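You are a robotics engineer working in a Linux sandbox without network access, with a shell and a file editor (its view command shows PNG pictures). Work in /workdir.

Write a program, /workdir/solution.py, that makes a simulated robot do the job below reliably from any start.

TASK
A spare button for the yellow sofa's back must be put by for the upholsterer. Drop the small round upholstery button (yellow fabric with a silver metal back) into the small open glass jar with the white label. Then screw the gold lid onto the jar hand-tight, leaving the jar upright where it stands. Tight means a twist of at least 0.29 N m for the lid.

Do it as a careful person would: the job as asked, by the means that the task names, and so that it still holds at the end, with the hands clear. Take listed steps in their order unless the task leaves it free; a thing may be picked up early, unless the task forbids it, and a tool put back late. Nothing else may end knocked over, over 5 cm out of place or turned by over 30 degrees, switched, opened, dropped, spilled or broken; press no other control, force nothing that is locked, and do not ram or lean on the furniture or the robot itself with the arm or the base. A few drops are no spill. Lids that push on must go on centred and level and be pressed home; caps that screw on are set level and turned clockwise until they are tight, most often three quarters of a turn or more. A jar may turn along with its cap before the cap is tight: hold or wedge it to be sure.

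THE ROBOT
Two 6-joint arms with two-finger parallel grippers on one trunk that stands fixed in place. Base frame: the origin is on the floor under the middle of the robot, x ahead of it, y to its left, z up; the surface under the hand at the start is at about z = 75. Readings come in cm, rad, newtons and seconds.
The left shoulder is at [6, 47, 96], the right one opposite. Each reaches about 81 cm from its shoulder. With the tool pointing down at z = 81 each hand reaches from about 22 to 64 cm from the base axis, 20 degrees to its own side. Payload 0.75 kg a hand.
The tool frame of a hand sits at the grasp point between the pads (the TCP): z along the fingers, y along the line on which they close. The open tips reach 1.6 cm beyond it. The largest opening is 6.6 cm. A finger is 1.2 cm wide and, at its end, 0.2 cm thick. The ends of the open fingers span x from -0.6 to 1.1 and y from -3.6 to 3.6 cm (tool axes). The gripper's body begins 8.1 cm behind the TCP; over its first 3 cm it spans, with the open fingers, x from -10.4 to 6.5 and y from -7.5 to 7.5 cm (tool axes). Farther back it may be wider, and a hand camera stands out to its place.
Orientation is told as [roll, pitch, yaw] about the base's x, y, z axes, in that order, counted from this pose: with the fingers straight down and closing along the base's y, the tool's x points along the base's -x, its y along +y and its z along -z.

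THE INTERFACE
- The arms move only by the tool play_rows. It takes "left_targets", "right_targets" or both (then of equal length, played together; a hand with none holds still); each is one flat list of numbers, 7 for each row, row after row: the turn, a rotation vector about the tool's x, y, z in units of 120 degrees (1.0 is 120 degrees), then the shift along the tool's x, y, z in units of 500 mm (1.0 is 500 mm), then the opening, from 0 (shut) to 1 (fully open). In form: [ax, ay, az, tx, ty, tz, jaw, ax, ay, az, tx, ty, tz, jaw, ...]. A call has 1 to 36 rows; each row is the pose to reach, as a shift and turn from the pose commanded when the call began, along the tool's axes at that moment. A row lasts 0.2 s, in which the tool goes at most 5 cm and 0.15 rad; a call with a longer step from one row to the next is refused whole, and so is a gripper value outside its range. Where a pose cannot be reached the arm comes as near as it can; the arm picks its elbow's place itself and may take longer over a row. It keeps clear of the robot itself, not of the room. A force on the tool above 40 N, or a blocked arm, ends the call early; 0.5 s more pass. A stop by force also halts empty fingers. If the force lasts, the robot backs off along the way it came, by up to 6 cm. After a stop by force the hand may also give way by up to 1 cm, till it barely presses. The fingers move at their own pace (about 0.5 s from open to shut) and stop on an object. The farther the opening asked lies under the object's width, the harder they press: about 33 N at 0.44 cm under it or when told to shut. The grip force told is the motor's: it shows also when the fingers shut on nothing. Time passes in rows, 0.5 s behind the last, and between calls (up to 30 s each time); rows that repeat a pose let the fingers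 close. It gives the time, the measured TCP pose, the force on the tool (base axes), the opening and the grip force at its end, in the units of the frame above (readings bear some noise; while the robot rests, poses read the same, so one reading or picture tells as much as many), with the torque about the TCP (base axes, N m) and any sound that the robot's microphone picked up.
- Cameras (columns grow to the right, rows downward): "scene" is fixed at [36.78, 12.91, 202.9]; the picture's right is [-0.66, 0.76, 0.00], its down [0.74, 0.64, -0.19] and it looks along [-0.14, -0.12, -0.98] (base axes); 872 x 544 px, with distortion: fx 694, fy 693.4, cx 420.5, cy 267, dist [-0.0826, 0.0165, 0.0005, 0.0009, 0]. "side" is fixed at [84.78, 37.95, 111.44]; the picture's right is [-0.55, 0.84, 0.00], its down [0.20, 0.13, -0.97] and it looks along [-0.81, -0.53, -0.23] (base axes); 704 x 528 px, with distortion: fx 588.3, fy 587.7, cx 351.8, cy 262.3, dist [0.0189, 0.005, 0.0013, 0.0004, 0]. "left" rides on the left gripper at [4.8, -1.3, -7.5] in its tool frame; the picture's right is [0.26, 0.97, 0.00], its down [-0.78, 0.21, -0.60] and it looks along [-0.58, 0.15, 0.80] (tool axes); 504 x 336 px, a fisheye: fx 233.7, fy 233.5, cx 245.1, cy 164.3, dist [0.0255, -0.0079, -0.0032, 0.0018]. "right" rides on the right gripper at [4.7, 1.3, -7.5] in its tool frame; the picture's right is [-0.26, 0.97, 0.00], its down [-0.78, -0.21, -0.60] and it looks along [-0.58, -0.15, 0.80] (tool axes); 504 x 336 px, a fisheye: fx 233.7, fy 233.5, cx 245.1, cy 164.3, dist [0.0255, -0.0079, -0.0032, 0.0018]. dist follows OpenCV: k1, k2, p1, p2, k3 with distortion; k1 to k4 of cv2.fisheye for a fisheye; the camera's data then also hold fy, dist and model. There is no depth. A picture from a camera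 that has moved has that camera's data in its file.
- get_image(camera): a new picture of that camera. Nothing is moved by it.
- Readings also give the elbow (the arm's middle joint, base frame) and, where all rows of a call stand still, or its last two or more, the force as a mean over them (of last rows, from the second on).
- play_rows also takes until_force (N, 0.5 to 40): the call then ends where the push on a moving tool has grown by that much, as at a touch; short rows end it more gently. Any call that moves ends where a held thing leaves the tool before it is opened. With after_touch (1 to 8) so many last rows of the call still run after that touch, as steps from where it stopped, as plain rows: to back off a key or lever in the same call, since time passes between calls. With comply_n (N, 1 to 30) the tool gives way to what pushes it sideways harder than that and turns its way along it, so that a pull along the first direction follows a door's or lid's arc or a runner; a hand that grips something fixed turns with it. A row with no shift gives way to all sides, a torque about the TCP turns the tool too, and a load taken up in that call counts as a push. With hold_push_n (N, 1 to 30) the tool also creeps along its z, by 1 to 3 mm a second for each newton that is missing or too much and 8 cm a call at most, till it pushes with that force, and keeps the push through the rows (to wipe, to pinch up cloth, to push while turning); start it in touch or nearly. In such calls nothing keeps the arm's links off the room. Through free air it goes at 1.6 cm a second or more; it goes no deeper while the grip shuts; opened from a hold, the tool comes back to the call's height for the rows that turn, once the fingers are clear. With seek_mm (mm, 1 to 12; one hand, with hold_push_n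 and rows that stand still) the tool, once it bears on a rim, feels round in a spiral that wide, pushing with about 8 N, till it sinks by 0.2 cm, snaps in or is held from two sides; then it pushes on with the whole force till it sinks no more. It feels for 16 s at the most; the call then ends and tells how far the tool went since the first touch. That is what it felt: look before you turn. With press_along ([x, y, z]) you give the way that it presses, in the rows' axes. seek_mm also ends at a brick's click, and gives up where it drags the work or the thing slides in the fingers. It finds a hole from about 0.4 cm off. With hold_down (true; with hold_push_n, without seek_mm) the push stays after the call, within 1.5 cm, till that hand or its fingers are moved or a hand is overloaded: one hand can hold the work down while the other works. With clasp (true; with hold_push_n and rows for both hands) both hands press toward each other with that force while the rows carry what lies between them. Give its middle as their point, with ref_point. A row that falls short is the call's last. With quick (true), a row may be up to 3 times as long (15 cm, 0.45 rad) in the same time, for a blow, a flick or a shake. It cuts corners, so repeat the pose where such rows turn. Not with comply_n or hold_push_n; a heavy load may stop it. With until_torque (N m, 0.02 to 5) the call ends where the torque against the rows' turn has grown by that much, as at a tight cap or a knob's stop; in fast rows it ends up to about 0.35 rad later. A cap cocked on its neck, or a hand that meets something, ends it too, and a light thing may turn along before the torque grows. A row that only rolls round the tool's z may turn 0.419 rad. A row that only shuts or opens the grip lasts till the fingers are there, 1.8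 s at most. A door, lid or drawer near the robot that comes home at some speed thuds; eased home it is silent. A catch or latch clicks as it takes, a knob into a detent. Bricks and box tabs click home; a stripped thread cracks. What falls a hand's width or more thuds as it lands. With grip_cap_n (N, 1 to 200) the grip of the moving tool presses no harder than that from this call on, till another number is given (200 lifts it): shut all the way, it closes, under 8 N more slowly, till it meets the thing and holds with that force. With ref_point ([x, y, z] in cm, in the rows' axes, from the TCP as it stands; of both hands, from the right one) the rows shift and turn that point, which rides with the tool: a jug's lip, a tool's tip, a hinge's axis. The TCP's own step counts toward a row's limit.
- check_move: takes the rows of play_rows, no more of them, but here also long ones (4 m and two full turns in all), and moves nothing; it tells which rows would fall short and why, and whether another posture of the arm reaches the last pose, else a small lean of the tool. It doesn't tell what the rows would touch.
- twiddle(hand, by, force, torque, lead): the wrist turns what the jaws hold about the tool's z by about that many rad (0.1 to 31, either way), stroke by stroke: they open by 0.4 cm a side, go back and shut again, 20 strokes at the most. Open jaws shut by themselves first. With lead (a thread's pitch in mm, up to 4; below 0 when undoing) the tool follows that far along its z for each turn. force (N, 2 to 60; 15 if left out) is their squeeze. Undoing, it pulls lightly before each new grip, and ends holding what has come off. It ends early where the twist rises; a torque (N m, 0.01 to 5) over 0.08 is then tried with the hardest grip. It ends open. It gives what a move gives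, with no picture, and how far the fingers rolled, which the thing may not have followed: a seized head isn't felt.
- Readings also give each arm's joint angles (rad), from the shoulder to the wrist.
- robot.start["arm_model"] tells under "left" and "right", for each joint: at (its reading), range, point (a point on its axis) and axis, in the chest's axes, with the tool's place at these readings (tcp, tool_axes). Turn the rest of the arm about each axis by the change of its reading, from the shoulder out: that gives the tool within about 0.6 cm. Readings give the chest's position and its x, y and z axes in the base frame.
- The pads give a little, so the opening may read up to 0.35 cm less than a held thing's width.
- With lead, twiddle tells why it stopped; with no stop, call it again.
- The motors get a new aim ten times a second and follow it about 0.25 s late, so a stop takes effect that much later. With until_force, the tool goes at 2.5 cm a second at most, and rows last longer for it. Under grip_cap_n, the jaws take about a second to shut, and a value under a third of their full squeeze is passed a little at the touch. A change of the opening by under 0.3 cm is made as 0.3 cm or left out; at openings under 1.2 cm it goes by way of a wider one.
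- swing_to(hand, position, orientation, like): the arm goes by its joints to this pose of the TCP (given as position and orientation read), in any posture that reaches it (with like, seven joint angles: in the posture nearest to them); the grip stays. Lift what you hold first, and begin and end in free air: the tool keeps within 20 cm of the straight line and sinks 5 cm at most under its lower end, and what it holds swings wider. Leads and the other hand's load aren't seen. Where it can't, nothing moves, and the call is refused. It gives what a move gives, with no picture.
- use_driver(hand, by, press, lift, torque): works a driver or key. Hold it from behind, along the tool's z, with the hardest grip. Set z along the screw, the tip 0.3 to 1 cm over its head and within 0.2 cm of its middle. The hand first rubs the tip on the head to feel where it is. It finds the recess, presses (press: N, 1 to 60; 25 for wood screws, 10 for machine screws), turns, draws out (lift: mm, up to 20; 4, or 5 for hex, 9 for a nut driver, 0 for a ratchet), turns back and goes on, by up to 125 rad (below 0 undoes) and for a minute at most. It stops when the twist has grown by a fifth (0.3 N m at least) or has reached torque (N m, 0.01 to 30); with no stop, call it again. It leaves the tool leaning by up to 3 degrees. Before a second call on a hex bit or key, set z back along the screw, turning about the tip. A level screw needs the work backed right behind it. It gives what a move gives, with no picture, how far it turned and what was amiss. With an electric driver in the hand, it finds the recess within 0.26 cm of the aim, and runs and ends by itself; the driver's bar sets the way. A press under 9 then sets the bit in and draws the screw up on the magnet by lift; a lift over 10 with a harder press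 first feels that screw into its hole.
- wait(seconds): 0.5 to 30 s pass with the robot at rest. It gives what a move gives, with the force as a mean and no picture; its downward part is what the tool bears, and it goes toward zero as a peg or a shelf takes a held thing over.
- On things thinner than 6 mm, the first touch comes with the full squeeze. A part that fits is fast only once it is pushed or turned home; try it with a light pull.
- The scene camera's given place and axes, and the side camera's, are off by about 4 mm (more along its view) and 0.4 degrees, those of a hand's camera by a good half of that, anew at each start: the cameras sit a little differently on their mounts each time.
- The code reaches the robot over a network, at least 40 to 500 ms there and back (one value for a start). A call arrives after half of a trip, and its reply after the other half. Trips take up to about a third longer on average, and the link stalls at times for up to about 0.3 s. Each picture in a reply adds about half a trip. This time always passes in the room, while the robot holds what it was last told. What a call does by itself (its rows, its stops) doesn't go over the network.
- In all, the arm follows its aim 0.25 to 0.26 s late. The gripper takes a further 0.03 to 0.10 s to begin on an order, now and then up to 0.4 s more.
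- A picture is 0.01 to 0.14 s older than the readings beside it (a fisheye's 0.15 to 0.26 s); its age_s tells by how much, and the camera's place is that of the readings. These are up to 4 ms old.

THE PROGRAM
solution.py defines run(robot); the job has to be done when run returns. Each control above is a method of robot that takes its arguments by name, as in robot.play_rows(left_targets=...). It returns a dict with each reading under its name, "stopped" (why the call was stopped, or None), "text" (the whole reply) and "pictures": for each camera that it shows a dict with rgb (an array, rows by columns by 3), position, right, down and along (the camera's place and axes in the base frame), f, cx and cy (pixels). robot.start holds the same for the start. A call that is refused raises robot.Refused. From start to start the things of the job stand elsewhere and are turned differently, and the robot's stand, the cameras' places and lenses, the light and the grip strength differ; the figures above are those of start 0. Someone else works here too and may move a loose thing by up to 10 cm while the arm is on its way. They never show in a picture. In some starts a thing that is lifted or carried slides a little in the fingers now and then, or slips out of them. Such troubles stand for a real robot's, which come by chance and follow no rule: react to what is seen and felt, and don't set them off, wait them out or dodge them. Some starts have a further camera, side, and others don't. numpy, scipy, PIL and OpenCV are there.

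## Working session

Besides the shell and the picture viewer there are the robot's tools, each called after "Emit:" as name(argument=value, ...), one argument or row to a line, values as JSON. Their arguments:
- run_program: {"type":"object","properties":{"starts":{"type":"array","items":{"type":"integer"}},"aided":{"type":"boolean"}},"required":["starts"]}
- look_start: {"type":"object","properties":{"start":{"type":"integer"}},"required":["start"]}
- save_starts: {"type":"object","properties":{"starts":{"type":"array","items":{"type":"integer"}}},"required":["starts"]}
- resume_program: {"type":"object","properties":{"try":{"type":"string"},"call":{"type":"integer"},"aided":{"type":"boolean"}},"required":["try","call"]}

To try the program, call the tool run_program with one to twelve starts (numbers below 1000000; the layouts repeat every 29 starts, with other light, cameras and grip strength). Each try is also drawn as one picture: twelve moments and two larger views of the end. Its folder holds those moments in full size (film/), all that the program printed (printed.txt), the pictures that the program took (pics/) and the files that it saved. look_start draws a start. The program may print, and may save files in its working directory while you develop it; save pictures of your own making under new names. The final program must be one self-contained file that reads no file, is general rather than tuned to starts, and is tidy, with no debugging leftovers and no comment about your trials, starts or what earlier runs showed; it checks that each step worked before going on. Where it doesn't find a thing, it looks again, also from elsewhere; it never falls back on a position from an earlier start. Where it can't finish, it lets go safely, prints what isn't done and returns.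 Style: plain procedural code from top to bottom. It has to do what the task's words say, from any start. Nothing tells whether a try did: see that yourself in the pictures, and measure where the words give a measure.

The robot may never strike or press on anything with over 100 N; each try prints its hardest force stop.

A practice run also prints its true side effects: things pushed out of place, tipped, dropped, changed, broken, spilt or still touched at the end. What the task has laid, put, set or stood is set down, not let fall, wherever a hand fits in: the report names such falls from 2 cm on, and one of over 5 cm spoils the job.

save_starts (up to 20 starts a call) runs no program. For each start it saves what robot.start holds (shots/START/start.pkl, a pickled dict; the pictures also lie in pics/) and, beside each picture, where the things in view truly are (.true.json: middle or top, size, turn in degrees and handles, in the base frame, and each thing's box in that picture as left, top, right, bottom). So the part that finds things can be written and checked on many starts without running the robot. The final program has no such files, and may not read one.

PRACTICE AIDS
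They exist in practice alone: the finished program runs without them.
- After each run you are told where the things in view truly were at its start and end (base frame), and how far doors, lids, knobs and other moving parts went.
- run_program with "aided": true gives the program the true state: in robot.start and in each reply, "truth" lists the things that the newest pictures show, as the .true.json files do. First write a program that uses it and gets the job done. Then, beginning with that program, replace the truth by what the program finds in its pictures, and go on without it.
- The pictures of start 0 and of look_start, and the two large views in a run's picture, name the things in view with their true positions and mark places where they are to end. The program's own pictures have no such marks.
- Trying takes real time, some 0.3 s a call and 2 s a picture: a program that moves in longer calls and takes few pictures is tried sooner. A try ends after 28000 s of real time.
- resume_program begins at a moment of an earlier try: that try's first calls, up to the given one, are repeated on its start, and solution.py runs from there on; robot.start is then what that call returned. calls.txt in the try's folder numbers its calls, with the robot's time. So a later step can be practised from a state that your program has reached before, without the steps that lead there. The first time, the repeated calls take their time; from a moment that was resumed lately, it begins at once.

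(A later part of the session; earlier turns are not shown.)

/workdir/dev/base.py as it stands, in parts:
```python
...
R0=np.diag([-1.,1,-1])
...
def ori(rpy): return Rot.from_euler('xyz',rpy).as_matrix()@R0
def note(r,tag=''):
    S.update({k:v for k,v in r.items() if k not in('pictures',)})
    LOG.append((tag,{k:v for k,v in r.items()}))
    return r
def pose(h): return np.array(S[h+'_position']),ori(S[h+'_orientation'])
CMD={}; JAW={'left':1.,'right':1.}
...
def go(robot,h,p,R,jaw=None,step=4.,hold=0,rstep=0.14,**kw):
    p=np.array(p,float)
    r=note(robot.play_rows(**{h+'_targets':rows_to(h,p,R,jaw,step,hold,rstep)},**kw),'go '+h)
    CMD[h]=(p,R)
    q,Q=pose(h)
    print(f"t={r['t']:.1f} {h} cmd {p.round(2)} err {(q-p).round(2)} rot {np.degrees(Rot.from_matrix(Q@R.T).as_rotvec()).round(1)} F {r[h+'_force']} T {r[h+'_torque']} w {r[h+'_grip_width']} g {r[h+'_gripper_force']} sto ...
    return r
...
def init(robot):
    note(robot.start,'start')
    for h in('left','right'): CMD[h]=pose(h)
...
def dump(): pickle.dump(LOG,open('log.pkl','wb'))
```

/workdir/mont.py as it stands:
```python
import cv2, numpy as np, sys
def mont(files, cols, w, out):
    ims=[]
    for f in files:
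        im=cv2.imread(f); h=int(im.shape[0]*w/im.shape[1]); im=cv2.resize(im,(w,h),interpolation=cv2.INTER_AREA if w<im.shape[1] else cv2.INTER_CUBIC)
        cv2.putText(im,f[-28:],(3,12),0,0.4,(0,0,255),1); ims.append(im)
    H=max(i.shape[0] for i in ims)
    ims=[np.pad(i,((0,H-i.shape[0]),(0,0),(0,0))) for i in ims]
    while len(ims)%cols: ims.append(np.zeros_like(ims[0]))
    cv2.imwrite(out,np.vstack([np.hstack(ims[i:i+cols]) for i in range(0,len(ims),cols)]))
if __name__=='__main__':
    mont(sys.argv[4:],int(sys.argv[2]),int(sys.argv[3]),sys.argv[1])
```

```bash
cd /workdir; ls runs/003_start0 runs/003_start0/pics | head -30; cut -c1-260 runs/003_start0/printed.txt | head -75
```

```text
runs/003_start0:
calls.txt
film
film.png
log.pkl
pics
printed.txt
solution.py

runs/003_start0/pics:
000_left.json
000_left.png
000_right.json
000_right.png
000_scene.json
000_scene.png
000_side.json
000_side.png
003_scene.json
003_scene.png
005_right.json
005_right.png
007_right.json
007_right.png
010_right.json
010_right.png
012_right.json
012_right.png
015_right.json
015_right.png
[{'name': 'upholstery button', 'centre': [34.4, 15.3, 75.8], 'size': [2.8, 2.8, 1.7], 'yaw': -17.0, 'tilt': 0, 'foot_top_z': [75.0, 76.7]}, {'name': 'button jar', 'centre': [36.0, 1.7, 79.6], 'size': [6.8, 6.8, 9.3], 'yaw': -120.0, 'tilt': 0, 'foot_top_z': [75
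t=2.4 left cmd [ 28.  40. 103.] err [ 0.11 -0.21 -0.43] rot [-0.2  0.7 -0.1] F [10.7, -3.4, 5.4] T [0.2, 0.31, 0.02] w 6.6 g 0.1 stop None pics []
t: 2.4
left_position: [28.11, 39.79, 102.57]
left_orientation: [-0.003, 0.012, -0.002]
left_force: [10.7, -3.4, 5.4]
left_torque: [0.2, 0.31, 0.02]
left_grip_width: 6.6
left_gripper_force: 0.1
left_joint angles: [0.309, -0.403, 0.0, 2.087, 0.007, 1.47, 0.305]
left_elbow: [0.01, 48.91, 125.9]
right_position: [31.96, -15.31, 102.99]
right_orientation: [-0.011, 0.007, 0.002]
right_force: [-1.2, -2.5, -2.4]
right_torque: [0.27, -0.12, 0.0]
right_grip_width: 6.6
right_gripper_force: 0.1
right_joint angles: [0.885, 0.18, 0.0, 1.44, -0.002, 1.534, 0.883]
right_elbow: [13.1, -38.3, 124.41]
left joints allow a turn about the tool's z of: [3.316, -2.618]
chest position: [-0.01, -0.01, 96.02]
chest axes: [[1.0, 0.0, 0.0], [0.0, 1.0, 0.0], [0.0, 0.0, 1.0]]
dict_keys(['stopped', 'text', 't', 'left_position', 'left_orientation', 'left_force', 'left_torque', 'left_grip_width', 'left_gripper_force', 'left_joint angles', 'left_elbow', 'right_position', 'right_orientation', 'right_force', 'right_torque', 'right_grip_w
t=4.8 right cmd [ 28. -40. 103.] err [ 0.23  0.35 -0.26] rot [0.2 0.2 0.2] F [12.3, 4.5, 2.3] T [0.01, -0.33, 0.0] w 6.6 g 0.1 stop None pics []
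taken dict_keys(['stopped', 'text', 'taken', 'truth', 'pictures', 'S'])
t=8.0 right cmd [ 35. -17. 100.] err [ 0.   -0.24  0.44] rot [ 0.2 -0.2  0. ] F [-11.3, -12.7, -4.7] T [0.27, -0.15, 0.02] w 6.6 g 0.0 stop None pics []
t=10.2 right cmd [ 35. -17.  92.] err [0.34 0.06 0.94] rot [ 0.6 -0.6  0. ] F [2.4, 0.5, 5.3] T [-0.2, 0.28, 0.01] w 6.6 g 0.0 stop None pics []
t=12.5 right cmd [ 35. -17.  85.] err [0.27 0.35 0.87] rot [ 0.6 -0.6  0. ] F [3.3, 1.9, 6.3] T [-0.2, 0.28, -0.02] w 6.6 g 0.0 stop None pics []
t=14.7 right cmd [ 35. -17.  80.] err [0.24 0.3  0.9 ] rot [ 0.6 -0.6  0. ] F [3.2, 2.7, 6.2] T [-0.24, 0.27, -0.03] w 6.6 g 0.0 stop None pics []
t=17.7 right cmd [ 35. -17.  85.] err [-0.44 -0.3  -1.2 ] rot [-1.   1.2 -0.1] F [0.4, 1.7, -9.7] T [0.17, -0.29, 0.02] w 6.6 g 0.0 stop None pics []
t=22.0 right cmd [ 35. -17.  85.] err [-0.17 -0.23 -0.92] rot [-1.   0.9 -0.1] F [4.6, 4.3, -5.5] T [0.0, 0.14, -0.02] w 6.6 g 0.1 stop None pics []
t=25.0 right cmd [ 35. -17.  95.] err [-0.29 -0.23 -1.21] rot [-1.3  1.4 -0.3] F [0.4, -0.2, -8.7] T [0.18, -0.08, -0.05] w 6.6 g 0.0 stop None pics []
t=27.9 right cmd [36.   1.7 95. ] err [ 0.12 -0.08  0.47] rot [ 0.  -0.3  0. ] F [-13.1, -22.2, -5.8] T [0.32, -0.06, 0.06] w 6.6 g 0.0 stop None pics []
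t=30.2 right cmd [36.   1.7 90. ] err [ 0.03 -0.14 -1.75] rot [-1.9  0.9  0. ] F [20.1, 32.7, 1.3] T [-0.24, 0.23, 0.04] w 6.6 g 0.0 stop None pics []
t=33.2 right cmd [36.   1.7 90. ] err [ 0.01 -0.18 -1.85] rot [-1.9  0.9 -0.2] F [9.0, 14.0, -2.3] T [-0.05, 0.09, -0.03] w 6.6 g 0.0 stop None pics []
t=37.4 right cmd [36.   1.7 90. ] err [-0.03 -0.15 -1.92] rot [-1.9  1.   0.3] F [0.6, 1.2, -6.0] T [0.25, -0.26, 0.03] w 6.6 g 0.1 stop None pics []
t=39.3 right cmd [36.1  1.7 90. ] err [-0.08 -0.09 -1.63] rot [-1.6  0.9  0.2] F [-4.0, -7.6, -8.0] T [0.22, -0.24, 0.01] w 6.6 g 0.0 stop None pics []
t=40.4 right cmd [36.2  1.7 90. ] err [-0.15 -0.1  -1.58] rot [-1.6  0.9  0.2] F [6.5, 12.9, -2.1] T [-0.11, 0.0, -0.02] w 6.6 g 0.0 stop None pics []
t=41.5 right cmd [36.3  1.7 90. ] err [-0.18 -0.1  -1.38] rot [-1.5  0.8  0.1] F [-7.7, -11.2, -6.5] T [0.27, -0.23, -0.04] w 6.6 g 0.1 stop None pics []
t=42.7 right cmd [36.4  1.7 90. ] err [-0.09 -0.11 -1.12] rot [-1.2  0.7  0.1] F [-8.7, -11.6, -6.7] T [0.25, -0.24, -0.03] w 6.6 g 0.0 stop None pics []
t=43.9 right cmd [36.5  1.7 90. ] err [-0.17 -0.1  -1.07] rot [-1.2  0.6  0.1] F [-7.1, -10.4, -5.3] T [0.12, -0.19, -0.04] w 6.6 g 0.1 stop None pics []
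t=45.3 right cmd [36.6  1.7 90. ] err [-0.11 -0.06 -0.67] rot [-0.9  0.4  0.1] F [-5.7, -8.2, -3.1] T [0.0, -0.11, -0.04] w 6.6 g 0.2 stop None pics []
t=46.4 right cmd [36.4  1.7 90. ] err [ 0.1  -0.06 -0.66] rot [-0.9  0.4  0.1] F [7.7, 12.2, 2.3] T [-0.24, 0.09, 0.01] w 6.6 g 0.0 stop None pics []
t=47.8 right cmd [36.2  1.7 90. ] err [ 0.18 -0.15 -1.13] rot [-1.2  0.7  0.1] F [8.3, 12.5, -0.7] T [-0.1, 0.03, 0.01] w 6.6 g 0.1 stop None pics []
t=49.0 right cmd [36.   1.7 90. ] err [ 0.21 -0.2  -1.4 ] rot [-1.4  0.9  0.2] F [17.7, 27.2, 0.6] T [-0.28, 0.11, 0.05] w 6.6 g 0.1 stop None pics []
t=50.1 right cmd [35.8  1.7 90. ] err [ 0.2  -0.27 -1.91] rot [-1.8  1.1  0.1] F [20.5, 31.2, 1.0] T [-0.3, 0.16, 0.05] w 6.6 g 0.0 stop None pics []
t=51.3 right cmd [36.   1.8 90. ] err [ 0.05 -0.25 -1.54] rot [-1.6  0.9  0.1] F [-5.4, -8.0, -5.5] T [0.23, -0.2, -0.04] w 6.6 g 0.1 stop None pics []
t=52.5 right cmd [36.   1.9 90. ] err [ 0.11 -0.2  -1.05] rot [-1.2  0.7  0.1] F [-8.1, -13.9, -5.8] T [0.26, -0.19, 0.0] w 6.6 g 0.0 stop None pics []
t=53.6 right cmd [36.  2. 90.] err [ 0.2  -0.07 -0.38] rot [-0.6  0.3  0.1] F [-12.5, -21.1, -5.0] T [0.26, -0.22, 0.05] w 6.6 g 0.0 stop None pics []
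t=54.8 right cmd [36.   2.1 90. ] err [ 0.21 -0.07 -0.11] rot [-0.4  0.2  0.1] F [-14.6, -23.9, -4.6] T [0.25, -0.19, -0.01] w 6.6 g 0.0 stop None pics []
t=56.0 right cmd [36.   2.2 90. ] err [ 0.25 -0.04  0.3 ] rot [ 0.1 -0.1  0.2] F [-16.7, -27.9, -4.8] T [0.27, -0.18, 0.04] w 6.6 g 0.1 stop None pics []
t=57.2 right cmd [36.   2.3 90. ] err [ 0.26 -0.09  0.35] rot [ 0.1 -0.1  0.2] F [-16.6, -28.9, -5.2] T [0.26, -0.18, 0.05] w 6.6 g 0.0 stop None pics []
t=58.3 right cmd [36.   2.1 90. ] err [ 0.17  0.   -0.09] rot [-0.3  0.1  0.1] F [8.3, 13.7, 5.8] T [-0.27, 0.11, 0.05] w 6.6 g 0.0 stop None pics []
t=59.7 right cmd [36.   1.9 90. ] err [ 0.03  0.   -1.03] rot [-0.9  0.5  0.1] F [13.7, 23.0, 2.6] T [-0.23, 0.24, 0.02] w 6.6 g 0.1 stop None pics []
t=60.9 right cmd [36.   1.7 90. ] err [-0.07 -0.03 -1.75] rot [-1.5  0.8  0.1] F [19.0, 30.8, 1.5] T [-0.22, 0.24, 0.01] w 6.6 g 0.1 stop None pics []
t=62.0 right cmd [36.   1.5 90. ] err [-0.22 -0.05 -1.93] rot [-1.7  1.   0.1] F [19.3, 32.8, 0.1] T [-0.23, 0.22, -0.02] w 6.6 g 0.0 stop None pics []
t=65.3 right cmd [ 28. -40. 103.] err [ 0.07  0.37 -0.26] rot [ 0.4  0.3 -0.1] F [11.8, 4.5, 3.6] T [0.18, -0.25, -0.05] w 6.6 g 0.0 stop None pics []
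t=67.9 left cmd [ 34.4  15.3 100. ] err [-0.07  0.1   0.19] rot [-0.3  0.   0. ] F [-9.9, 13.7, -6.1] T [-0.37, -0.21, 0.01] w 6.6 g 0.0 stop None pics []
t=70.2 left cmd [34.4 15.3 92. ] err [ 0.26 -0.26  0.71] rot [-0.6 -0.3  0.1] F [2.5, -1.8, 6.8] T [0.23, 0.32, 0.0] w 6.6 g 0.1 stop None pics []
t=72.5 left cmd [34.4 15.3 85. ] err [ 0.44 -0.47  0.67] rot [-0.6 -0.3  0.1] F [2.2, -2.4, 6.4] T [0.28, 0.31, 0.06] w 6.6 g 0.1 stop None pics []
t=74.7 left cmd [34.4 15.3 80. ] err [ 0.42 -0.44  0.77] rot [-0.6 -0.4  0.1] F [2.8, -2.0, 6.8] T [0.24, 0.29, 0.0] w 6.6 g 0.1 stop None pics []
t=77.4 left cmd [34.4 15.3 95. ] err [-0.19  0.14 -1.39] rot [1.2 1.4 0.1] F [1.1, 0.4, -9.2] T [-0.37, -0.23, 0.01] w 6.6 g 0.0 stop None pics []
t=80.0 left cmd [36.   1.7 95. ] err [-0.26  0.    0.38] rot [-0.1  0.   0. ] F [-14.6, 24.0, -6.7] T [-0.39, -0.14, -0.02] w 6.6 g 0.1 stop None pics []
t=82.2 left cmd [36.   1.7 90. ] err [-0.13 -0.24  0.73] rot [-0.4 -0.2 -0. ] F [2.9, -3.5, 6.4] T [0.27, 0.35, 0.0] w 6.6 g 0.0 stop None pics []
t=85.2 left cmd [36.   1.7 90. ] err [-0.01 -0.06  0.33] rot [-0.2 -0.2  0. ] F [-6.8, 10.2, 1.2] T [0.0, 0.16, -0.02] w 6.6 g 0.1 stop None pics []
t=89.5 left cmd [36.   1.7 90. ] err [ 0.01 -0.08  0.29] rot [-0.2 -0.2  0.3] F [-9.7, 13.4, -1.8] T [-0.25, -0.03, 0.06] w 6.6 g 0.0 stop None pics []
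```

```bash
cd /workdir; ls runs/003_start0/pics/*.png | tr '\n' ' '; python3 mont.py v/a.png 3 640 $(ls runs/003_start0/pics/*_right.png | sed -n '2,5p;9,10p') $(ls runs/003_start0/pics/*_left.png | sed -n '4,5p;8p')
```

```text
runs/003_start0/pics/000_left.png runs/003_start0/pics/000_right.png runs/003_start0/pics/000_scene.png runs/003_start0/pics/000_side.png runs/003_start0/pics/003_scene.png runs/003_start0/pics/005_right.png runs/003_start0/pics/007_right.png runs/003_start0/pics/010_right.png runs/003_start0/pics/012_right.png runs/003_start0/pics/015_right.png runs/003_start0/pics/017_right.png runs/003_start0/pics/020_right.png runs/003_start0/pics/022_right.png runs/003_start0/pics/025_right.png runs/003_start0/pics/027_right.png runs/003_start0/pics/030_right.png runs/003_start0/pics/058_left.png runs/003_start0/pics/060_left.png runs/003_start0/pics/063_left.png runs/003_start0/pics/065_left.png runs/003_start0/pics/068_left.png runs/003_start0/pics/070_left.png runs/003_start0/pics/072_left.png runs/003_start0/pics/075_left.png runs/003_start0/pics/078_left.png 
```

View /workdir/v/a.png

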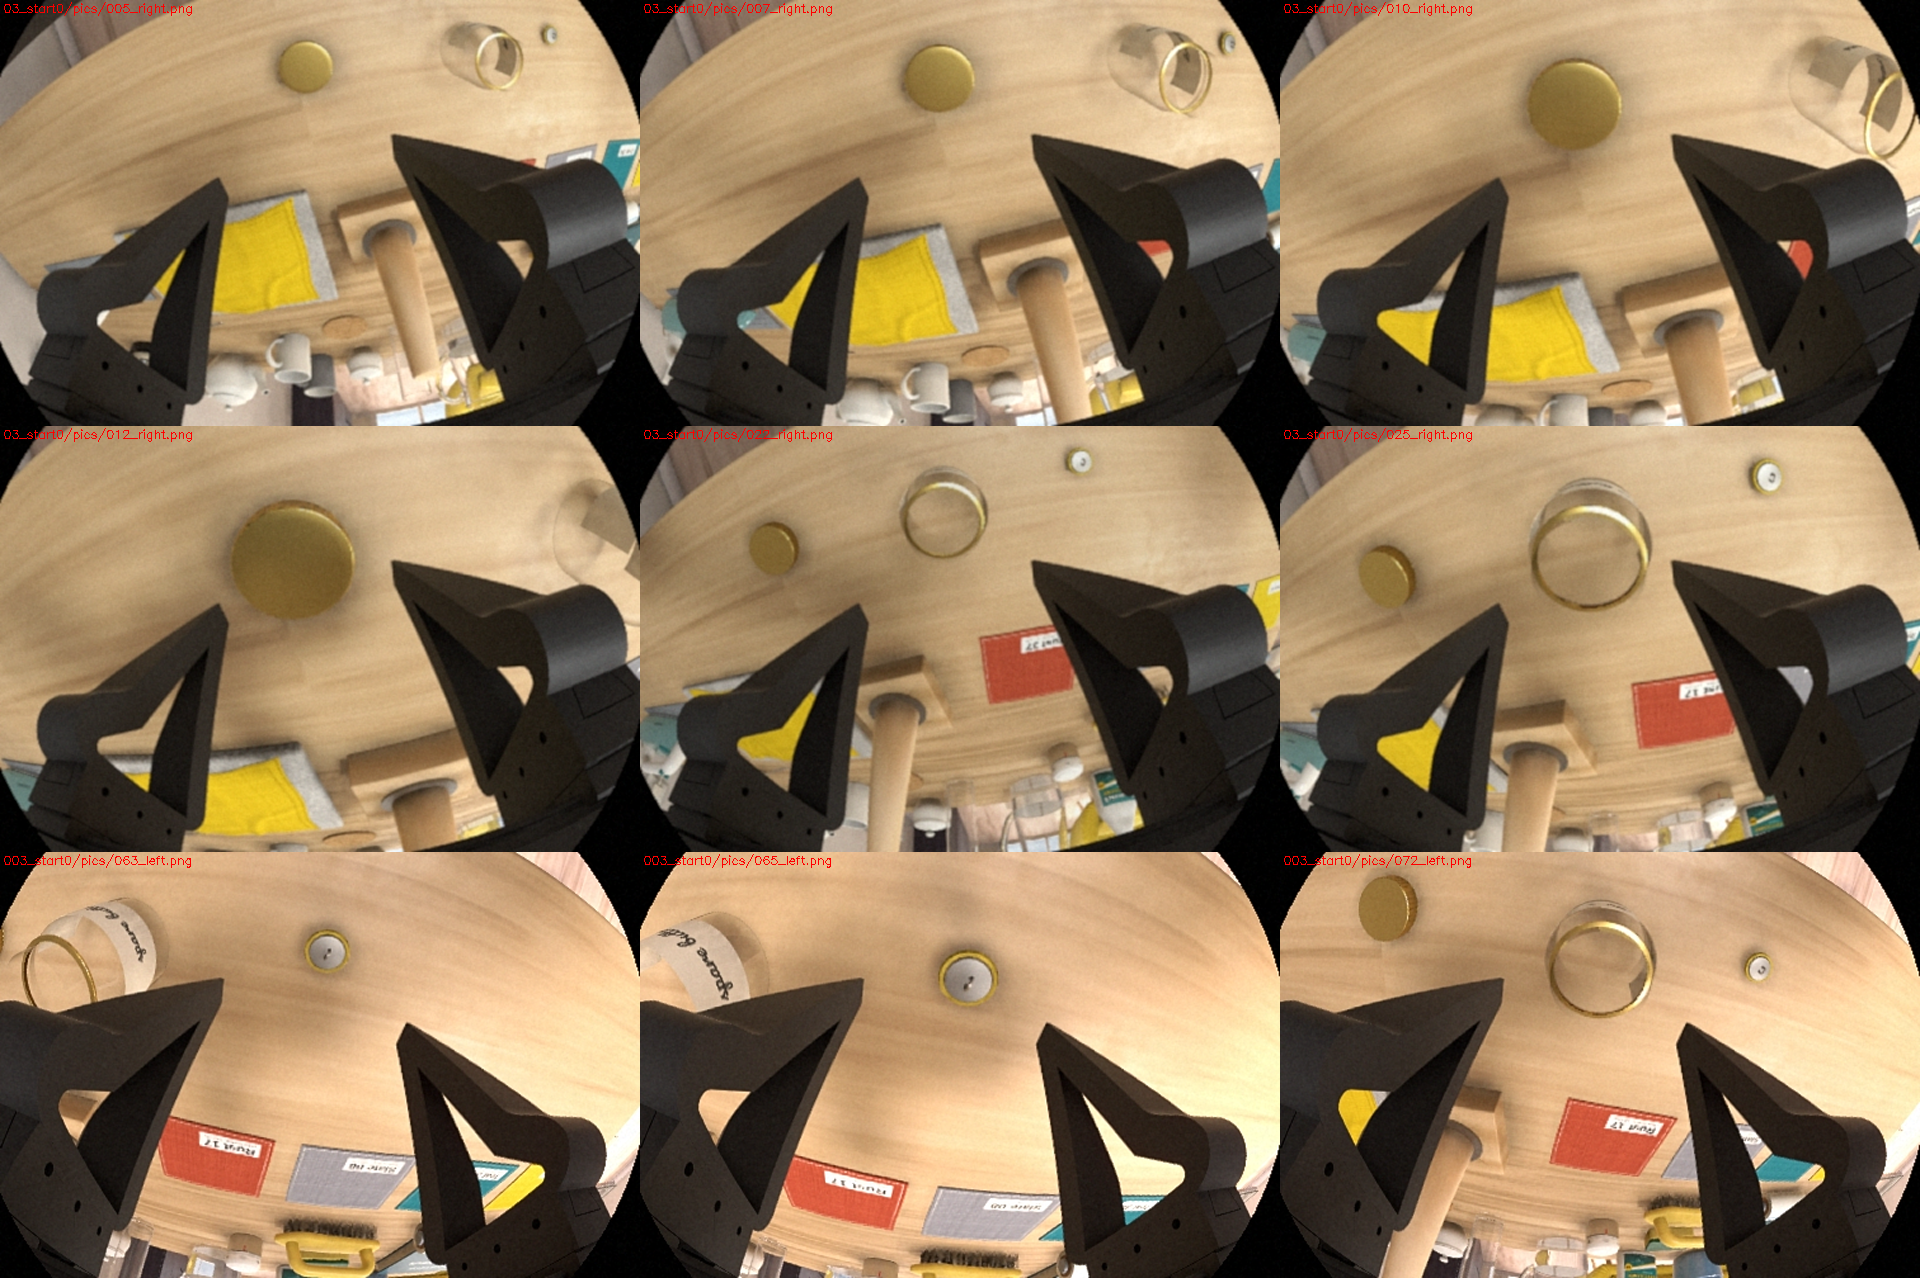

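```bash
cd /workdir; cat > dev/cam.py <<'E'
import numpy as np, cv2, pickle
from scipy.spatial.transform import Rotation as Rot
def cam_R(c): return np.array([c['right'],c['down'],c['along']],float).T
def project(c,P,pos=None,R=None):
    pos=np.asarray(c['position']) if pos is None else pos
    R=cam_R(c) if R is None else R
    q=(np.asarray(P,float)-pos)@R
    x,y,z=q[...,0],q[...,1],q[...,2]
    k=c['dist']
    if c['model']=='fisheye':
        r=np.hypot(x,y)+1e-12; t=np.arctan2(r,z); t2=t*t
        s=t*(1+t2*(k[0]+t2*(k[1]+t2*(k[2]+t2*k[3]))))/r
        u,v=x*s,y*s
    else:
        z=np.maximum(z,1e-3); x,y=x/z,y/z; r2=np.minimum(x*x+y*y,2.)
        s=1+r2*(k[0]+r2*(k[1]+r2*k[4]))
        u=x*s+2*k[2]*x*y+k[3]*(r2+2*x*x); v=y*s+k[2]*(r2+2*y*y)+2*k[3]*x*y
    return np.stack([c['cx']+c['f']*u,c['cy']+c['fy']*v],-1)
def ortho(c,x0,x1,y0,y1,z,res,pos=None,R=None,img=None):
    X,Y=np.meshgrid(np.arange(x0,x1,res),np.arange(y0,y1,res),indexing='ij')
    uv=project(c,np.stack([X,Y,np.full_like(X,z)],-1),pos,R).astype(np.float32)
    return cv2.remap(c['rgb'] if img is None else img,uv[...,0],uv[...,1],cv2.INTER_LINEAR)
def pics(f):
    L=pickle.load(open(f,'rb'))
    return L,[(t,list(r['pictures'].values())[0],r) for t,r in L if t.startswith('pic')]
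E
cat > t1.py <<'E'
import sys; sys.path.insert(0,'dev')
from cam import *
L,P=pics('runs/003_start0/log.pkl')
print(P[2][2]['truth'])
A=[]
for i in (0,1,3):
    o=ortho(P[i][1],20,70,-45,30,75,0.1)
    g=np.log(o.astype(np.float32).mean(2)+5)
    h=cv2.GaussianBlur(g,(0,0),2)-cv2.GaussianBlur(g,(0,0),10)
    A.append(np.hstack([o[...,::-1],np.repeat(np.clip(128+h*2500,0,255).astype(np.uint8)[...,None],3,2)]))
cv2.imwrite('v/a.png',np.vstack(A))
E
python3 t1.py
```

```text
[{'name': 'upholstery button', 'centre': [34.4, 15.3, 75.8], 'size': [2.8, 2.8, 1.7], 'yaw': -17.0, 'tilt': 0, 'foot_top_z': [75.0, 76.7]}, {'name': 'button jar', 'centre': [36.0, 1.7, 79.6], 'size': [6.8, 6.8, 9.3], 'yaw': -120.0, 'tilt': 0, 'foot_top_z': [75.0, 84.3]}, {'name': 'lid', 'centre': [35.0, -17.0, 75.7], 'size': [5.8, 5.7, 1.5], 'yaw': -90.0, 'tilt': 0, 'foot_top_z': [75.0, 76.5]}, {'name': 'spare sofa leg', 'centre': [60.0, -11.0, 87.9], 'size': [5.9, 5.9, 21.7], 'yaw': -86.0, 'tilt': 0, 'foot_top_z': [77.0, 98.7]}, {'name': 'spare corner block', 'centre': [60.0, -11.0, 76.9], 'size': [12.0, 12.0, 3.8], 'yaw': -86.0, 'tilt': 0, 'foot_top_z': [75.0, 78.8]}, {'name': 'armrest cover', 'centre': [63.0, -38.4, 76.5], 'corners': [[73.4, -53.1, 76.9], [73.4, -23.9, 76.6], [50.6, -22.7, 76.5], [50.7, -52.1, 76.5]], 'top_z': 76.9, 'own_corners': [[50.6, -22.7, 76.5], [50.7, -52.1, 76.5], [73.4, -53.1, 76.9], [73.4, -23.9, 76.6]], 'lies_open': 1.0}, {'name': 'pressing board', 'centre': [62.8, -38.0, 75.7], 'size': [34.5, 24.5, 1.4], 'yaw': -90.0, 'tilt': 0, 'foot_top_z': [75.0, 76.4]}, {'name': 'fabric swatch', 'centre': [59.6, 7.9, 75.1], 'corners': [[66.3, 14.1, 75.1], [53.4, 14.8, 75.2], [52.8, 1.8, 75.1], [65.7, 1.1, 75.1]], 'top_z': 75.2, 'own_corners': [[53.4, 14.8, 75.2], [52.8, 1.8, 75.1],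 [65.7, 1.1, 75.1], [66.3, 14.1, 75.1]], 'lies_open': 1.0}, {'name': 'fabric swatch', 'centre': [59.6, 39.9, 75.1], 'corners': [[66.5, 45.8, 75.2], [53.6, 47.0, 75.1], [52.6, 34.1, 75.1], [65.5, 32.9, 75.1]], 'top_z': 75.2, 'own_corners': [[53.6, 47.0, 75.1], [52.6, 34.1, 75.1], [65.5, 32.9, 75.1], [66.5, 45.8, 75.2]], 'lies_open': 1.0}, {'name': 'fabric swatch', 'centre': [59.6, 23.9, 75.1], 'corners': [[66.2, 17.6, 75.1], [65.8, 30.5, 75.1], [52.9, 30.3, 75.1], [53.3, 17.4, 75.1]], 'top_z': 75.2, 'own_corners': [[52.9, 30.3, 75.1], [53.3, 17.4, 75.1], [66.2, 17.6, 75.1], [65.8, 30.5, 75.1]], 'lies_open': 1.0}, {'name': 'fabric swatch', 'centre': [59.6, 55.9, 75.1], 'corners': [[66.3, 49.7, 75.1], [65.7, 62.6, 75.1], [52.8, 62.2, 75.1], [53.4, 49.3, 75.1]], 'top_z': 75.2, 'own_corners': [[52.8, 62.2, 75.1], [53.4, 49.3, 75.1], [66.3, 49.7, 75.1], [65.7, 62.6, 75.1]], 'lies_open': 1.0}]
```

View /workdir/v/a.png

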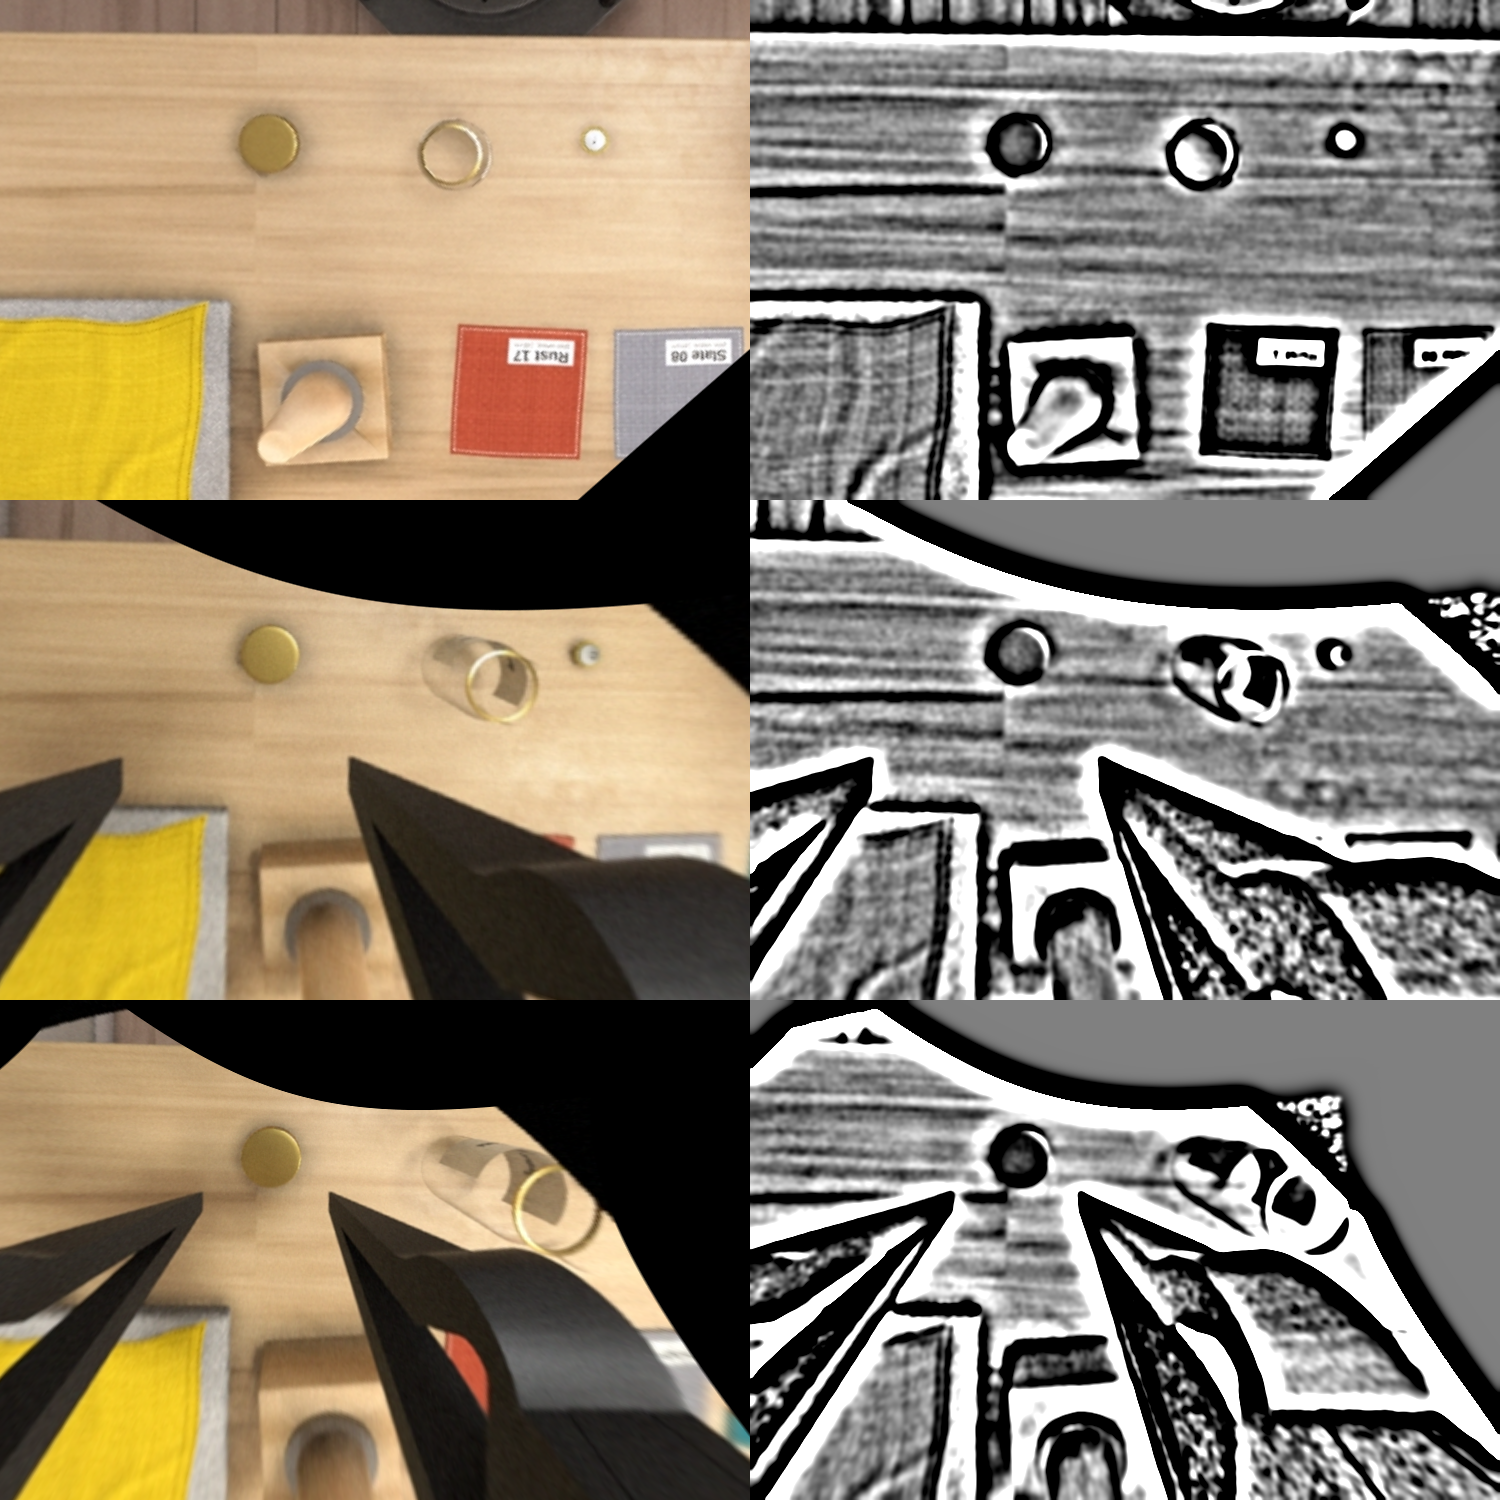

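```bash
cd /workdir; cat > dev/kin.py <<'E'
import numpy as np
from scipy.spatial.transform import Rotation as Rot
ARM={}
USE=[0,1,3,4,5,6]
def load_arms(st):
    C=np.array(st['chest axes']).T; o=np.array(st['chest position'])
    for h,m in st['arm_model'].items():
        ax=np.array(m['axis'])[USE]@C.T; ax/=np.linalg.norm(ax,axis=1)[:,None]
        ARM[h]=dict(at=np.array(m['at'])[USE],pt=np.array(m['point'])[USE]@C.T+o,ax=ax,tcp=C@m['tcp']+o,R=Rot.from_matrix(C@np.array(m['tool_axes']).T).as_matrix(),rng=np.array(m['range'])[USE])
def fk(h,q):
    a=ARM[h]; R=np.eye(3); t=np.zeros(3); W=[];P=[]
    Rs=Rot.from_rotvec(a['ax']*(q-a['at'])[:,None]).as_matrix()
    for i in range(6):
        W.append(R@a['ax'][i]); P.append(R@a['pt'][i]+t)
        t=t+R@(a['pt'][i]-Rs[i]@a['pt'][i]); R=R@Rs[i]
    p=R@a['tcp']+t; W=np.array(W); P=np.array(P)
    return p,R@a['R'],np.vstack([np.cross(W,p-P).T,W.T]),P
def ik(h,p,R,q):
    q=np.array(q,float)
    for _ in range(50):
        p1,R1,J,_=fk(h,q)
        e=np.r_[p-p1,20*Rot.from_matrix(R@R1.T).as_rotvec()]
        if np.abs(e).max()<1e-4: break
        J=J*np.r_[1,1,1,20,20,20][:,None]
        d=np.linalg.solve(J.T@J+0.01*np.eye(6),J.T@e)
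        q+=d*min(1,0.4/np.abs(d).max())
    return q
E
cat > t2.py <<'E'
import sys,re; sys.path.insert(0,'dev')
from kin import *; from base import ori; import pickle
np.set_printoptions(suppress=True,linewidth=200,precision=2)
d=sys.argv[1]
L=pickle.load(open(d+'/log.pkl','rb')); load_arms(L[0][1])
lines=[l for l in open(d+'/printed.txt') if l.startswith('t=')]
G=[(t,r) for t,r in L if t.startswith('go')]
last={}
for l,(t,r) in zip(lines,G):
    h=t[3:]; c=np.array(re.search(r'cmd \[(.*?)\]',l).group(1).split(),float)
    o=r[h+'_orientation']; yaw=round(o[2]/.8)*.8
    qr=np.array(r[h+'_joint angles'])[USE]
    q=ik(h,np.array(r[h+'_position']),ori(o),qr); qc=ik(h,c,ori([0,0,yaw]),qr)
    J=fk(h,q)[2]; tau=J.T@np.r_[np.array(r[h+'_force'])/100,r[h+'_torque']]
    print(h[0],'dc',np.degrees(qc-last.get(h,qc)).round(1),'c-q',np.degrees(qc-q),'tau',tau)
    last[h]=qc
E
python3 t2.py runs/003_start0 | sed 's/  */ /g'
```

```text
l dc [0. 0. 0. 0. 0. 0.] c-q [-0.09 -0.83 -0.18 -0.37 0.41 0.06] tau [-0.04 -0.16 -3.87 -0.09 -1.87 0.02]
r dc [0. 0. 0. 0. 0. 0.] c-q [-0.46 -0.77 0.1 -0.22 0.56 -0.21] tau [ 0.1 0.02 -4.04 -0. -2.93 -0. ]
r dc [ 28.3 35.9 -33.5 0. -2.5 28.3] c-q [ 0.21 0.64 -0.04 0.04 -0.31 0.2 ] tau [-0.3 0.9 5.15 -0.07 3.1 -0.02]
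r dc [ 0. 3.9 10.1 0. -14.1 -0. ] c-q [ 0.29 0.67 0.92 -0.03 -0.74 0.31] tau [-0.56 -1.95 -1.79 -0.2 -0.08 -0.01]
r dc [ 0. 6.1 5.5 0. -11.6 -0. ] c-q [-0.05 0.66 0.88 -0.03 -0.69 -0.04] tau [-0.47 -2.69 -2.59 -0.11 -0.41 0.02]
r dc [ 0. 5.7 2. 0. -7.7 -0. ] c-q [-0.04 0.97 0.47 -0.03 -0.59 -0.01] tau [-0.21 -2.88 -2.72 -0.02 -0.49 0.03]
r dc [ 0. -5.7 -2. -0. 7.7 -45.8] c-q [-0.06 -1.34 -0.53 -0.22 0.27 -0.06] tau [ 0.39 3.49 1.43 0.06 -0.68 -0.02]
r dc [-0. -0. 0. 0.1 -0.1 91.6] c-q [ 0.02 -1.25 -0.03 0.09 -0.04 -0.15] tau [-0.15 1.63 -0.91 0.04 -1.18 0.02]
r dc [ 0. -8. -8.8 -0. 16.8 -45.8] c-q [-0.03 -1.24 -0.63 -0.09 -0.03 -0.27] tau [-0.23 3.41 2.19 -0. -0.27 0.05]
r dc [ 12.4 40.7 -70.1 0. 29.4 12.4] c-q [ 0.06 -0.53 1.95 0.25 -1.28 0.12] tau [-0.26 3.16 4.68 0.03 4.85 -0.06]
r dc [ 0. -3.1 15.6 -0. -12.5 -0. ] c-q [ 0.02 -2.71 1.83 0.21 -1.21 0.04] tau [ 0.1 -3.4 -7.89 0.08 -7.33 -0.04]
r dc [ 0. 0. -0. -0. 0. -45.8] c-q [ 0.02 -2.55 1.33 0.23 -0.89 -0.19] tau [-0.19 0.09 -2.66 -0.01 -3.25 0.03]
r dc [-0. -0.1 0.1 0. -0.1 91.7] c-q [ 0.01 -2.56 1.21 0.13 -0.75 0.34] tau [ 0.1 2.97 1.13 -0.07 -0.66 -0.03]
r dc [-0.1 0.2 -0.4 0. 0.2 -0.1] c-q [-0.05 -2.28 1.23 0.07 -0.8 0.17] tau [-0.33 4.91 3.79 -0.21 1.35 -0.01]
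r dc [-0.1 0.2 -0.4 0. 0.2 -0.1] c-q [-0.11 -2. 0.8 0.09 -0.59 0.12] tau [ 0.7 0.2 -2.23 0.19 -2.79 0.02]
r dc [-0.1 0.2 -0.4 0. 0.2 -0.1] c-q [-0.14 -1.76 0.72 0.11 -0.64 -0.03] tau [0.33 4.37 4.31 0.08 2.32 0.04]
r dc [-0.1 0.2 -0.4 0. 0.2 -0.1] c-q [-0.04 -1.54 0.81 0.06 -0.7 0.07] tau [0.68 4.53 4.52 0.18 2.51 0.03]
r dc [-0.1 0.2 -0.4 0. 0.2 -0.1] c-q [-0.12 -1.22 0.3 0.09 -0.39 -0.01] tau [0.26 3.73 3.87 0.01 2.29 0.04]
r dc [-0.1 0.2 -0.5 0. 0.2 -0.1] c-q [-0.1 -0.99 0.62 0.12 -0.6 0.01] tau [0.23 2.39 2.81 0. 1.92 0.04]
r dc [ 0.2 -0.5 0.9 -0. -0.4 0.2] c-q [ 0.08 -1.49 1.59 0.12 -1.07 0.19] tau [-0.01 -2.03 -3.25 -0.06 -2.62 -0.01]
r dc [ 0.2 -0.5 0.9 -0. -0.4 0.2] c-q [ 0.21 -1.92 1.52 0.08 -0.97 0.32] tau [-0.22 -0.57 -2.69 -0.11 -2.9 -0.01]
r dc [ 0.2 -0.4 0.8 -0. -0.4 0.2] c-q [ 0.28 -2.21 1.55 0.01 -0.99 0.45] tau [-0.32 -2.45 -6.48 -0.18 -6.18 -0.05]
r dc [ 0.2 -0.4 0.8 -0. -0.4 0.2] c-q [ 0.31 -2.58 1.26 0.02 -0.75 0.41] tau [-0.52 -3.19 -7.74 -0.22 -7.11 -0.05]
r dc [-0.1 0.8 -1.5 0. 0.7 -0.1] c-q [ 0.14 -1.9 0.68 0.08 -0.57 0.25] tau [0.18 3.57 3.29 0.03 1.59 0.04]
r dc [ 0.1 0.4 -0.7 -0. 0.3 0.1] c-q [ 0.17 -1.58 1.02 0.07 -0.81 0.28] tau [-0.24 4.14 4.6 -0.11 2.86 0. ]
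r dc [ 0.1 0.4 -0.7 -0. 0.3 0.1] c-q [ 0.18 -1.23 1.63 0.07 -1.07 0.3 ] tau [-0.21 4.11 5.87 -0.14 4.55 -0.05]
r dc [ 0.1 0.4 -0.7 -0. 0.3 0.1] c-q [ 0.21 -0.9 1.52 0.01 -1.04 0.27] tau [-0.07 4.05 6.37 -0.05 5.28 0.01]
r dc [ 0.1 0.4 -0.8 -0. 0.4 0.1] c-q [ 0.22 -0.33 1.21 0.03 -0.77 0.4 ] tau [-0.19 4.31 7.18 -0.09 6.17 -0.04]
r dc [ 0.1 0.4 -0.8 0. 0.4 0.1] c-q [ 0.26 -0.17 1. 0.03 -0.72 0.43] tau [-0.53 4.58 7.4 -0.21 6.34 -0.05]
r dc [-0.1 -0.8 1.5 0. -0.7 -0.1] c-q [ 0.13 -0.9 1.56 0.04 -0.97 0.25] tau [ 0.11 -4.03 -4.48 -0.03 -2.91 -0.05]
r dc [-0.1 -0.8 1.4 0. -0.7 -0.1] c-q [ 0.02 -1.68 1.24 0.03 -0.64 0.13] tau [ 0.23 -3.06 -5.77 0.16 -5.02 -0.02]
r dc [-0.1 -0.7 1.4 0. -0.7 -0.1] c-q [-0.08 -2.35 1.15 0.09 -0.53 0.03] tau [-0.02 -3.36 -7.59 0.08 -6.91 -0.01]
r dc [-0.1 -0.7 1.3 0. -0.6 -0.1] c-q [-0.19 -2.3 0.68 0.09 -0.36 -0.09] tau [ 0.4 -2.77 -7.77 0.21 -7.29 0.02]
r dc [-40.6 -74.9 79.7 -0. -4.8 -86.4] c-q [-0.41 -0.51 -0.11 -0.47 0.47 -0.48] tau [ 0.07 -0.28 -4.29 0.23 -2.81 0.05]
l dc [ 30.5 37.5 -35.7 0. -1.8 30.5] c-q [ 0.13 0.46 -0.29 -0.23 0.08 0.16] tau [-0.77 1.47 5.39 -0.27 2.95 0.01]
l dc [ 0. 3.8 10.2 0. -14. -0. ] c-q [ 0.12 0.23 1.1 -0.22 -0.67 0.09] tau [-0.28 -2.63 -2.46 -0.04 -0.23 0. ]
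l dc [ 0. 6. 5.5 0. -11.4 -0. ] c-q [ 0.11 0.01 1.49 -0.24 -0.84 0.13] tau [-0.08 -2.69 -2.4 0.07 -0.25 0.06]
l dc [ 0. 5.6 2. 0. -7.6 -0. ] c-q [ 0.08 0.41 1.15 -0.16 -0.82 0.07] tau [-0.32 -3.08 -2.54 -0.07 -0.32 0. ]
l dc [ -0. -13.4 -10.8 -0. 24.2 0. ] c-q [ 0.04 -1.52 -0.53 -0.23 0.24 0.01] tau [-0.47 3.45 2.01 -0.14 -0.57 0.01]
l dc [ 8.3 26. -43. 0. 17. 8.4] c-q [-0.21 0.54 -0.24 -0.06 -0.2 -0.21] tau [-0.51 3.41 7.05 -0.1 5.21 -0.02]
l dc [ 0. 0.9 7.9 0. -8.8 -0. ] c-q [-0.24 0.34 0.78 -0.03 -0.66 -0.24] tau [-0.27 -3.31 -2.56 0.04 -0.49 0. ]
l dc [-0. -0. 0. 0. -0.1 45.8] c-q [-0.07 0.26 0.16 0.06 -0.14 -0.07] tau [ 0.04 0.13 2.67 0.14 2.54 -0.02]
l dc [ 0. 0. -0. -0. 0.1 -91.7] c-q [-0.06 0.17 0.24 0.06 -0.13 -0.41] tau [0.32 1.7 4.27 0.26 3.08 0.06]
```

```bash
cd /workdir; cat > dev/e2.py <<'E'
def lean(az,th): return Rot.from_euler('z',az).as_matrix()@Rot.from_euler('y',-th).as_matrix()@R0
def run(robot):
    np.set_printoptions(suppress=True,linewidth=200,precision=2)
    init(robot); load_arms(robot.start)
    import io,contextlib
    try:
        go(robot,'left',[28,40,103],ori([0,0,0]))
        h='right'
        go(robot,h,[42,-4,92],lean(0.9,0.55))
        def q(): return ik(h,*pose(h),np.array(S[h+'_joint angles'])[USE])
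        c0=ik(h,*CMD[h],q())
        print(np.degrees(q()-c0)); note(robot.wait(seconds=1)); print(np.degrees(q()-c0)); note(robot.wait(seconds=4)); print(np.degrees(q()-c0))
        for dirn in ([1,1,1,1,1,1],[0,1,0,0,0,0],[0,0,1,0,0,0]):
          for a in list(np.arange(.4,2.5,.4))+list(np.arange(2,-2.5,-.4))+list(np.arange(-2,.1,.4)):
            c=c0+np.radians(a)*np.array(dirn)
            with contextlib.redirect_stdout(io.StringIO()): go(robot,h,*fk(h,c)[:2])
            print('%.1f'%a,'q',np.degrees(q()-c0),'raw',np.degrees(np.array(S[h+'_joint angles'])[USE]-c0),S[h+'_force'],S[h+'_torque'])
    finally: dump()
E
cat dev/base.py dev/kin.py dev/e2.py > solution.py
```

```text
(no output)
```

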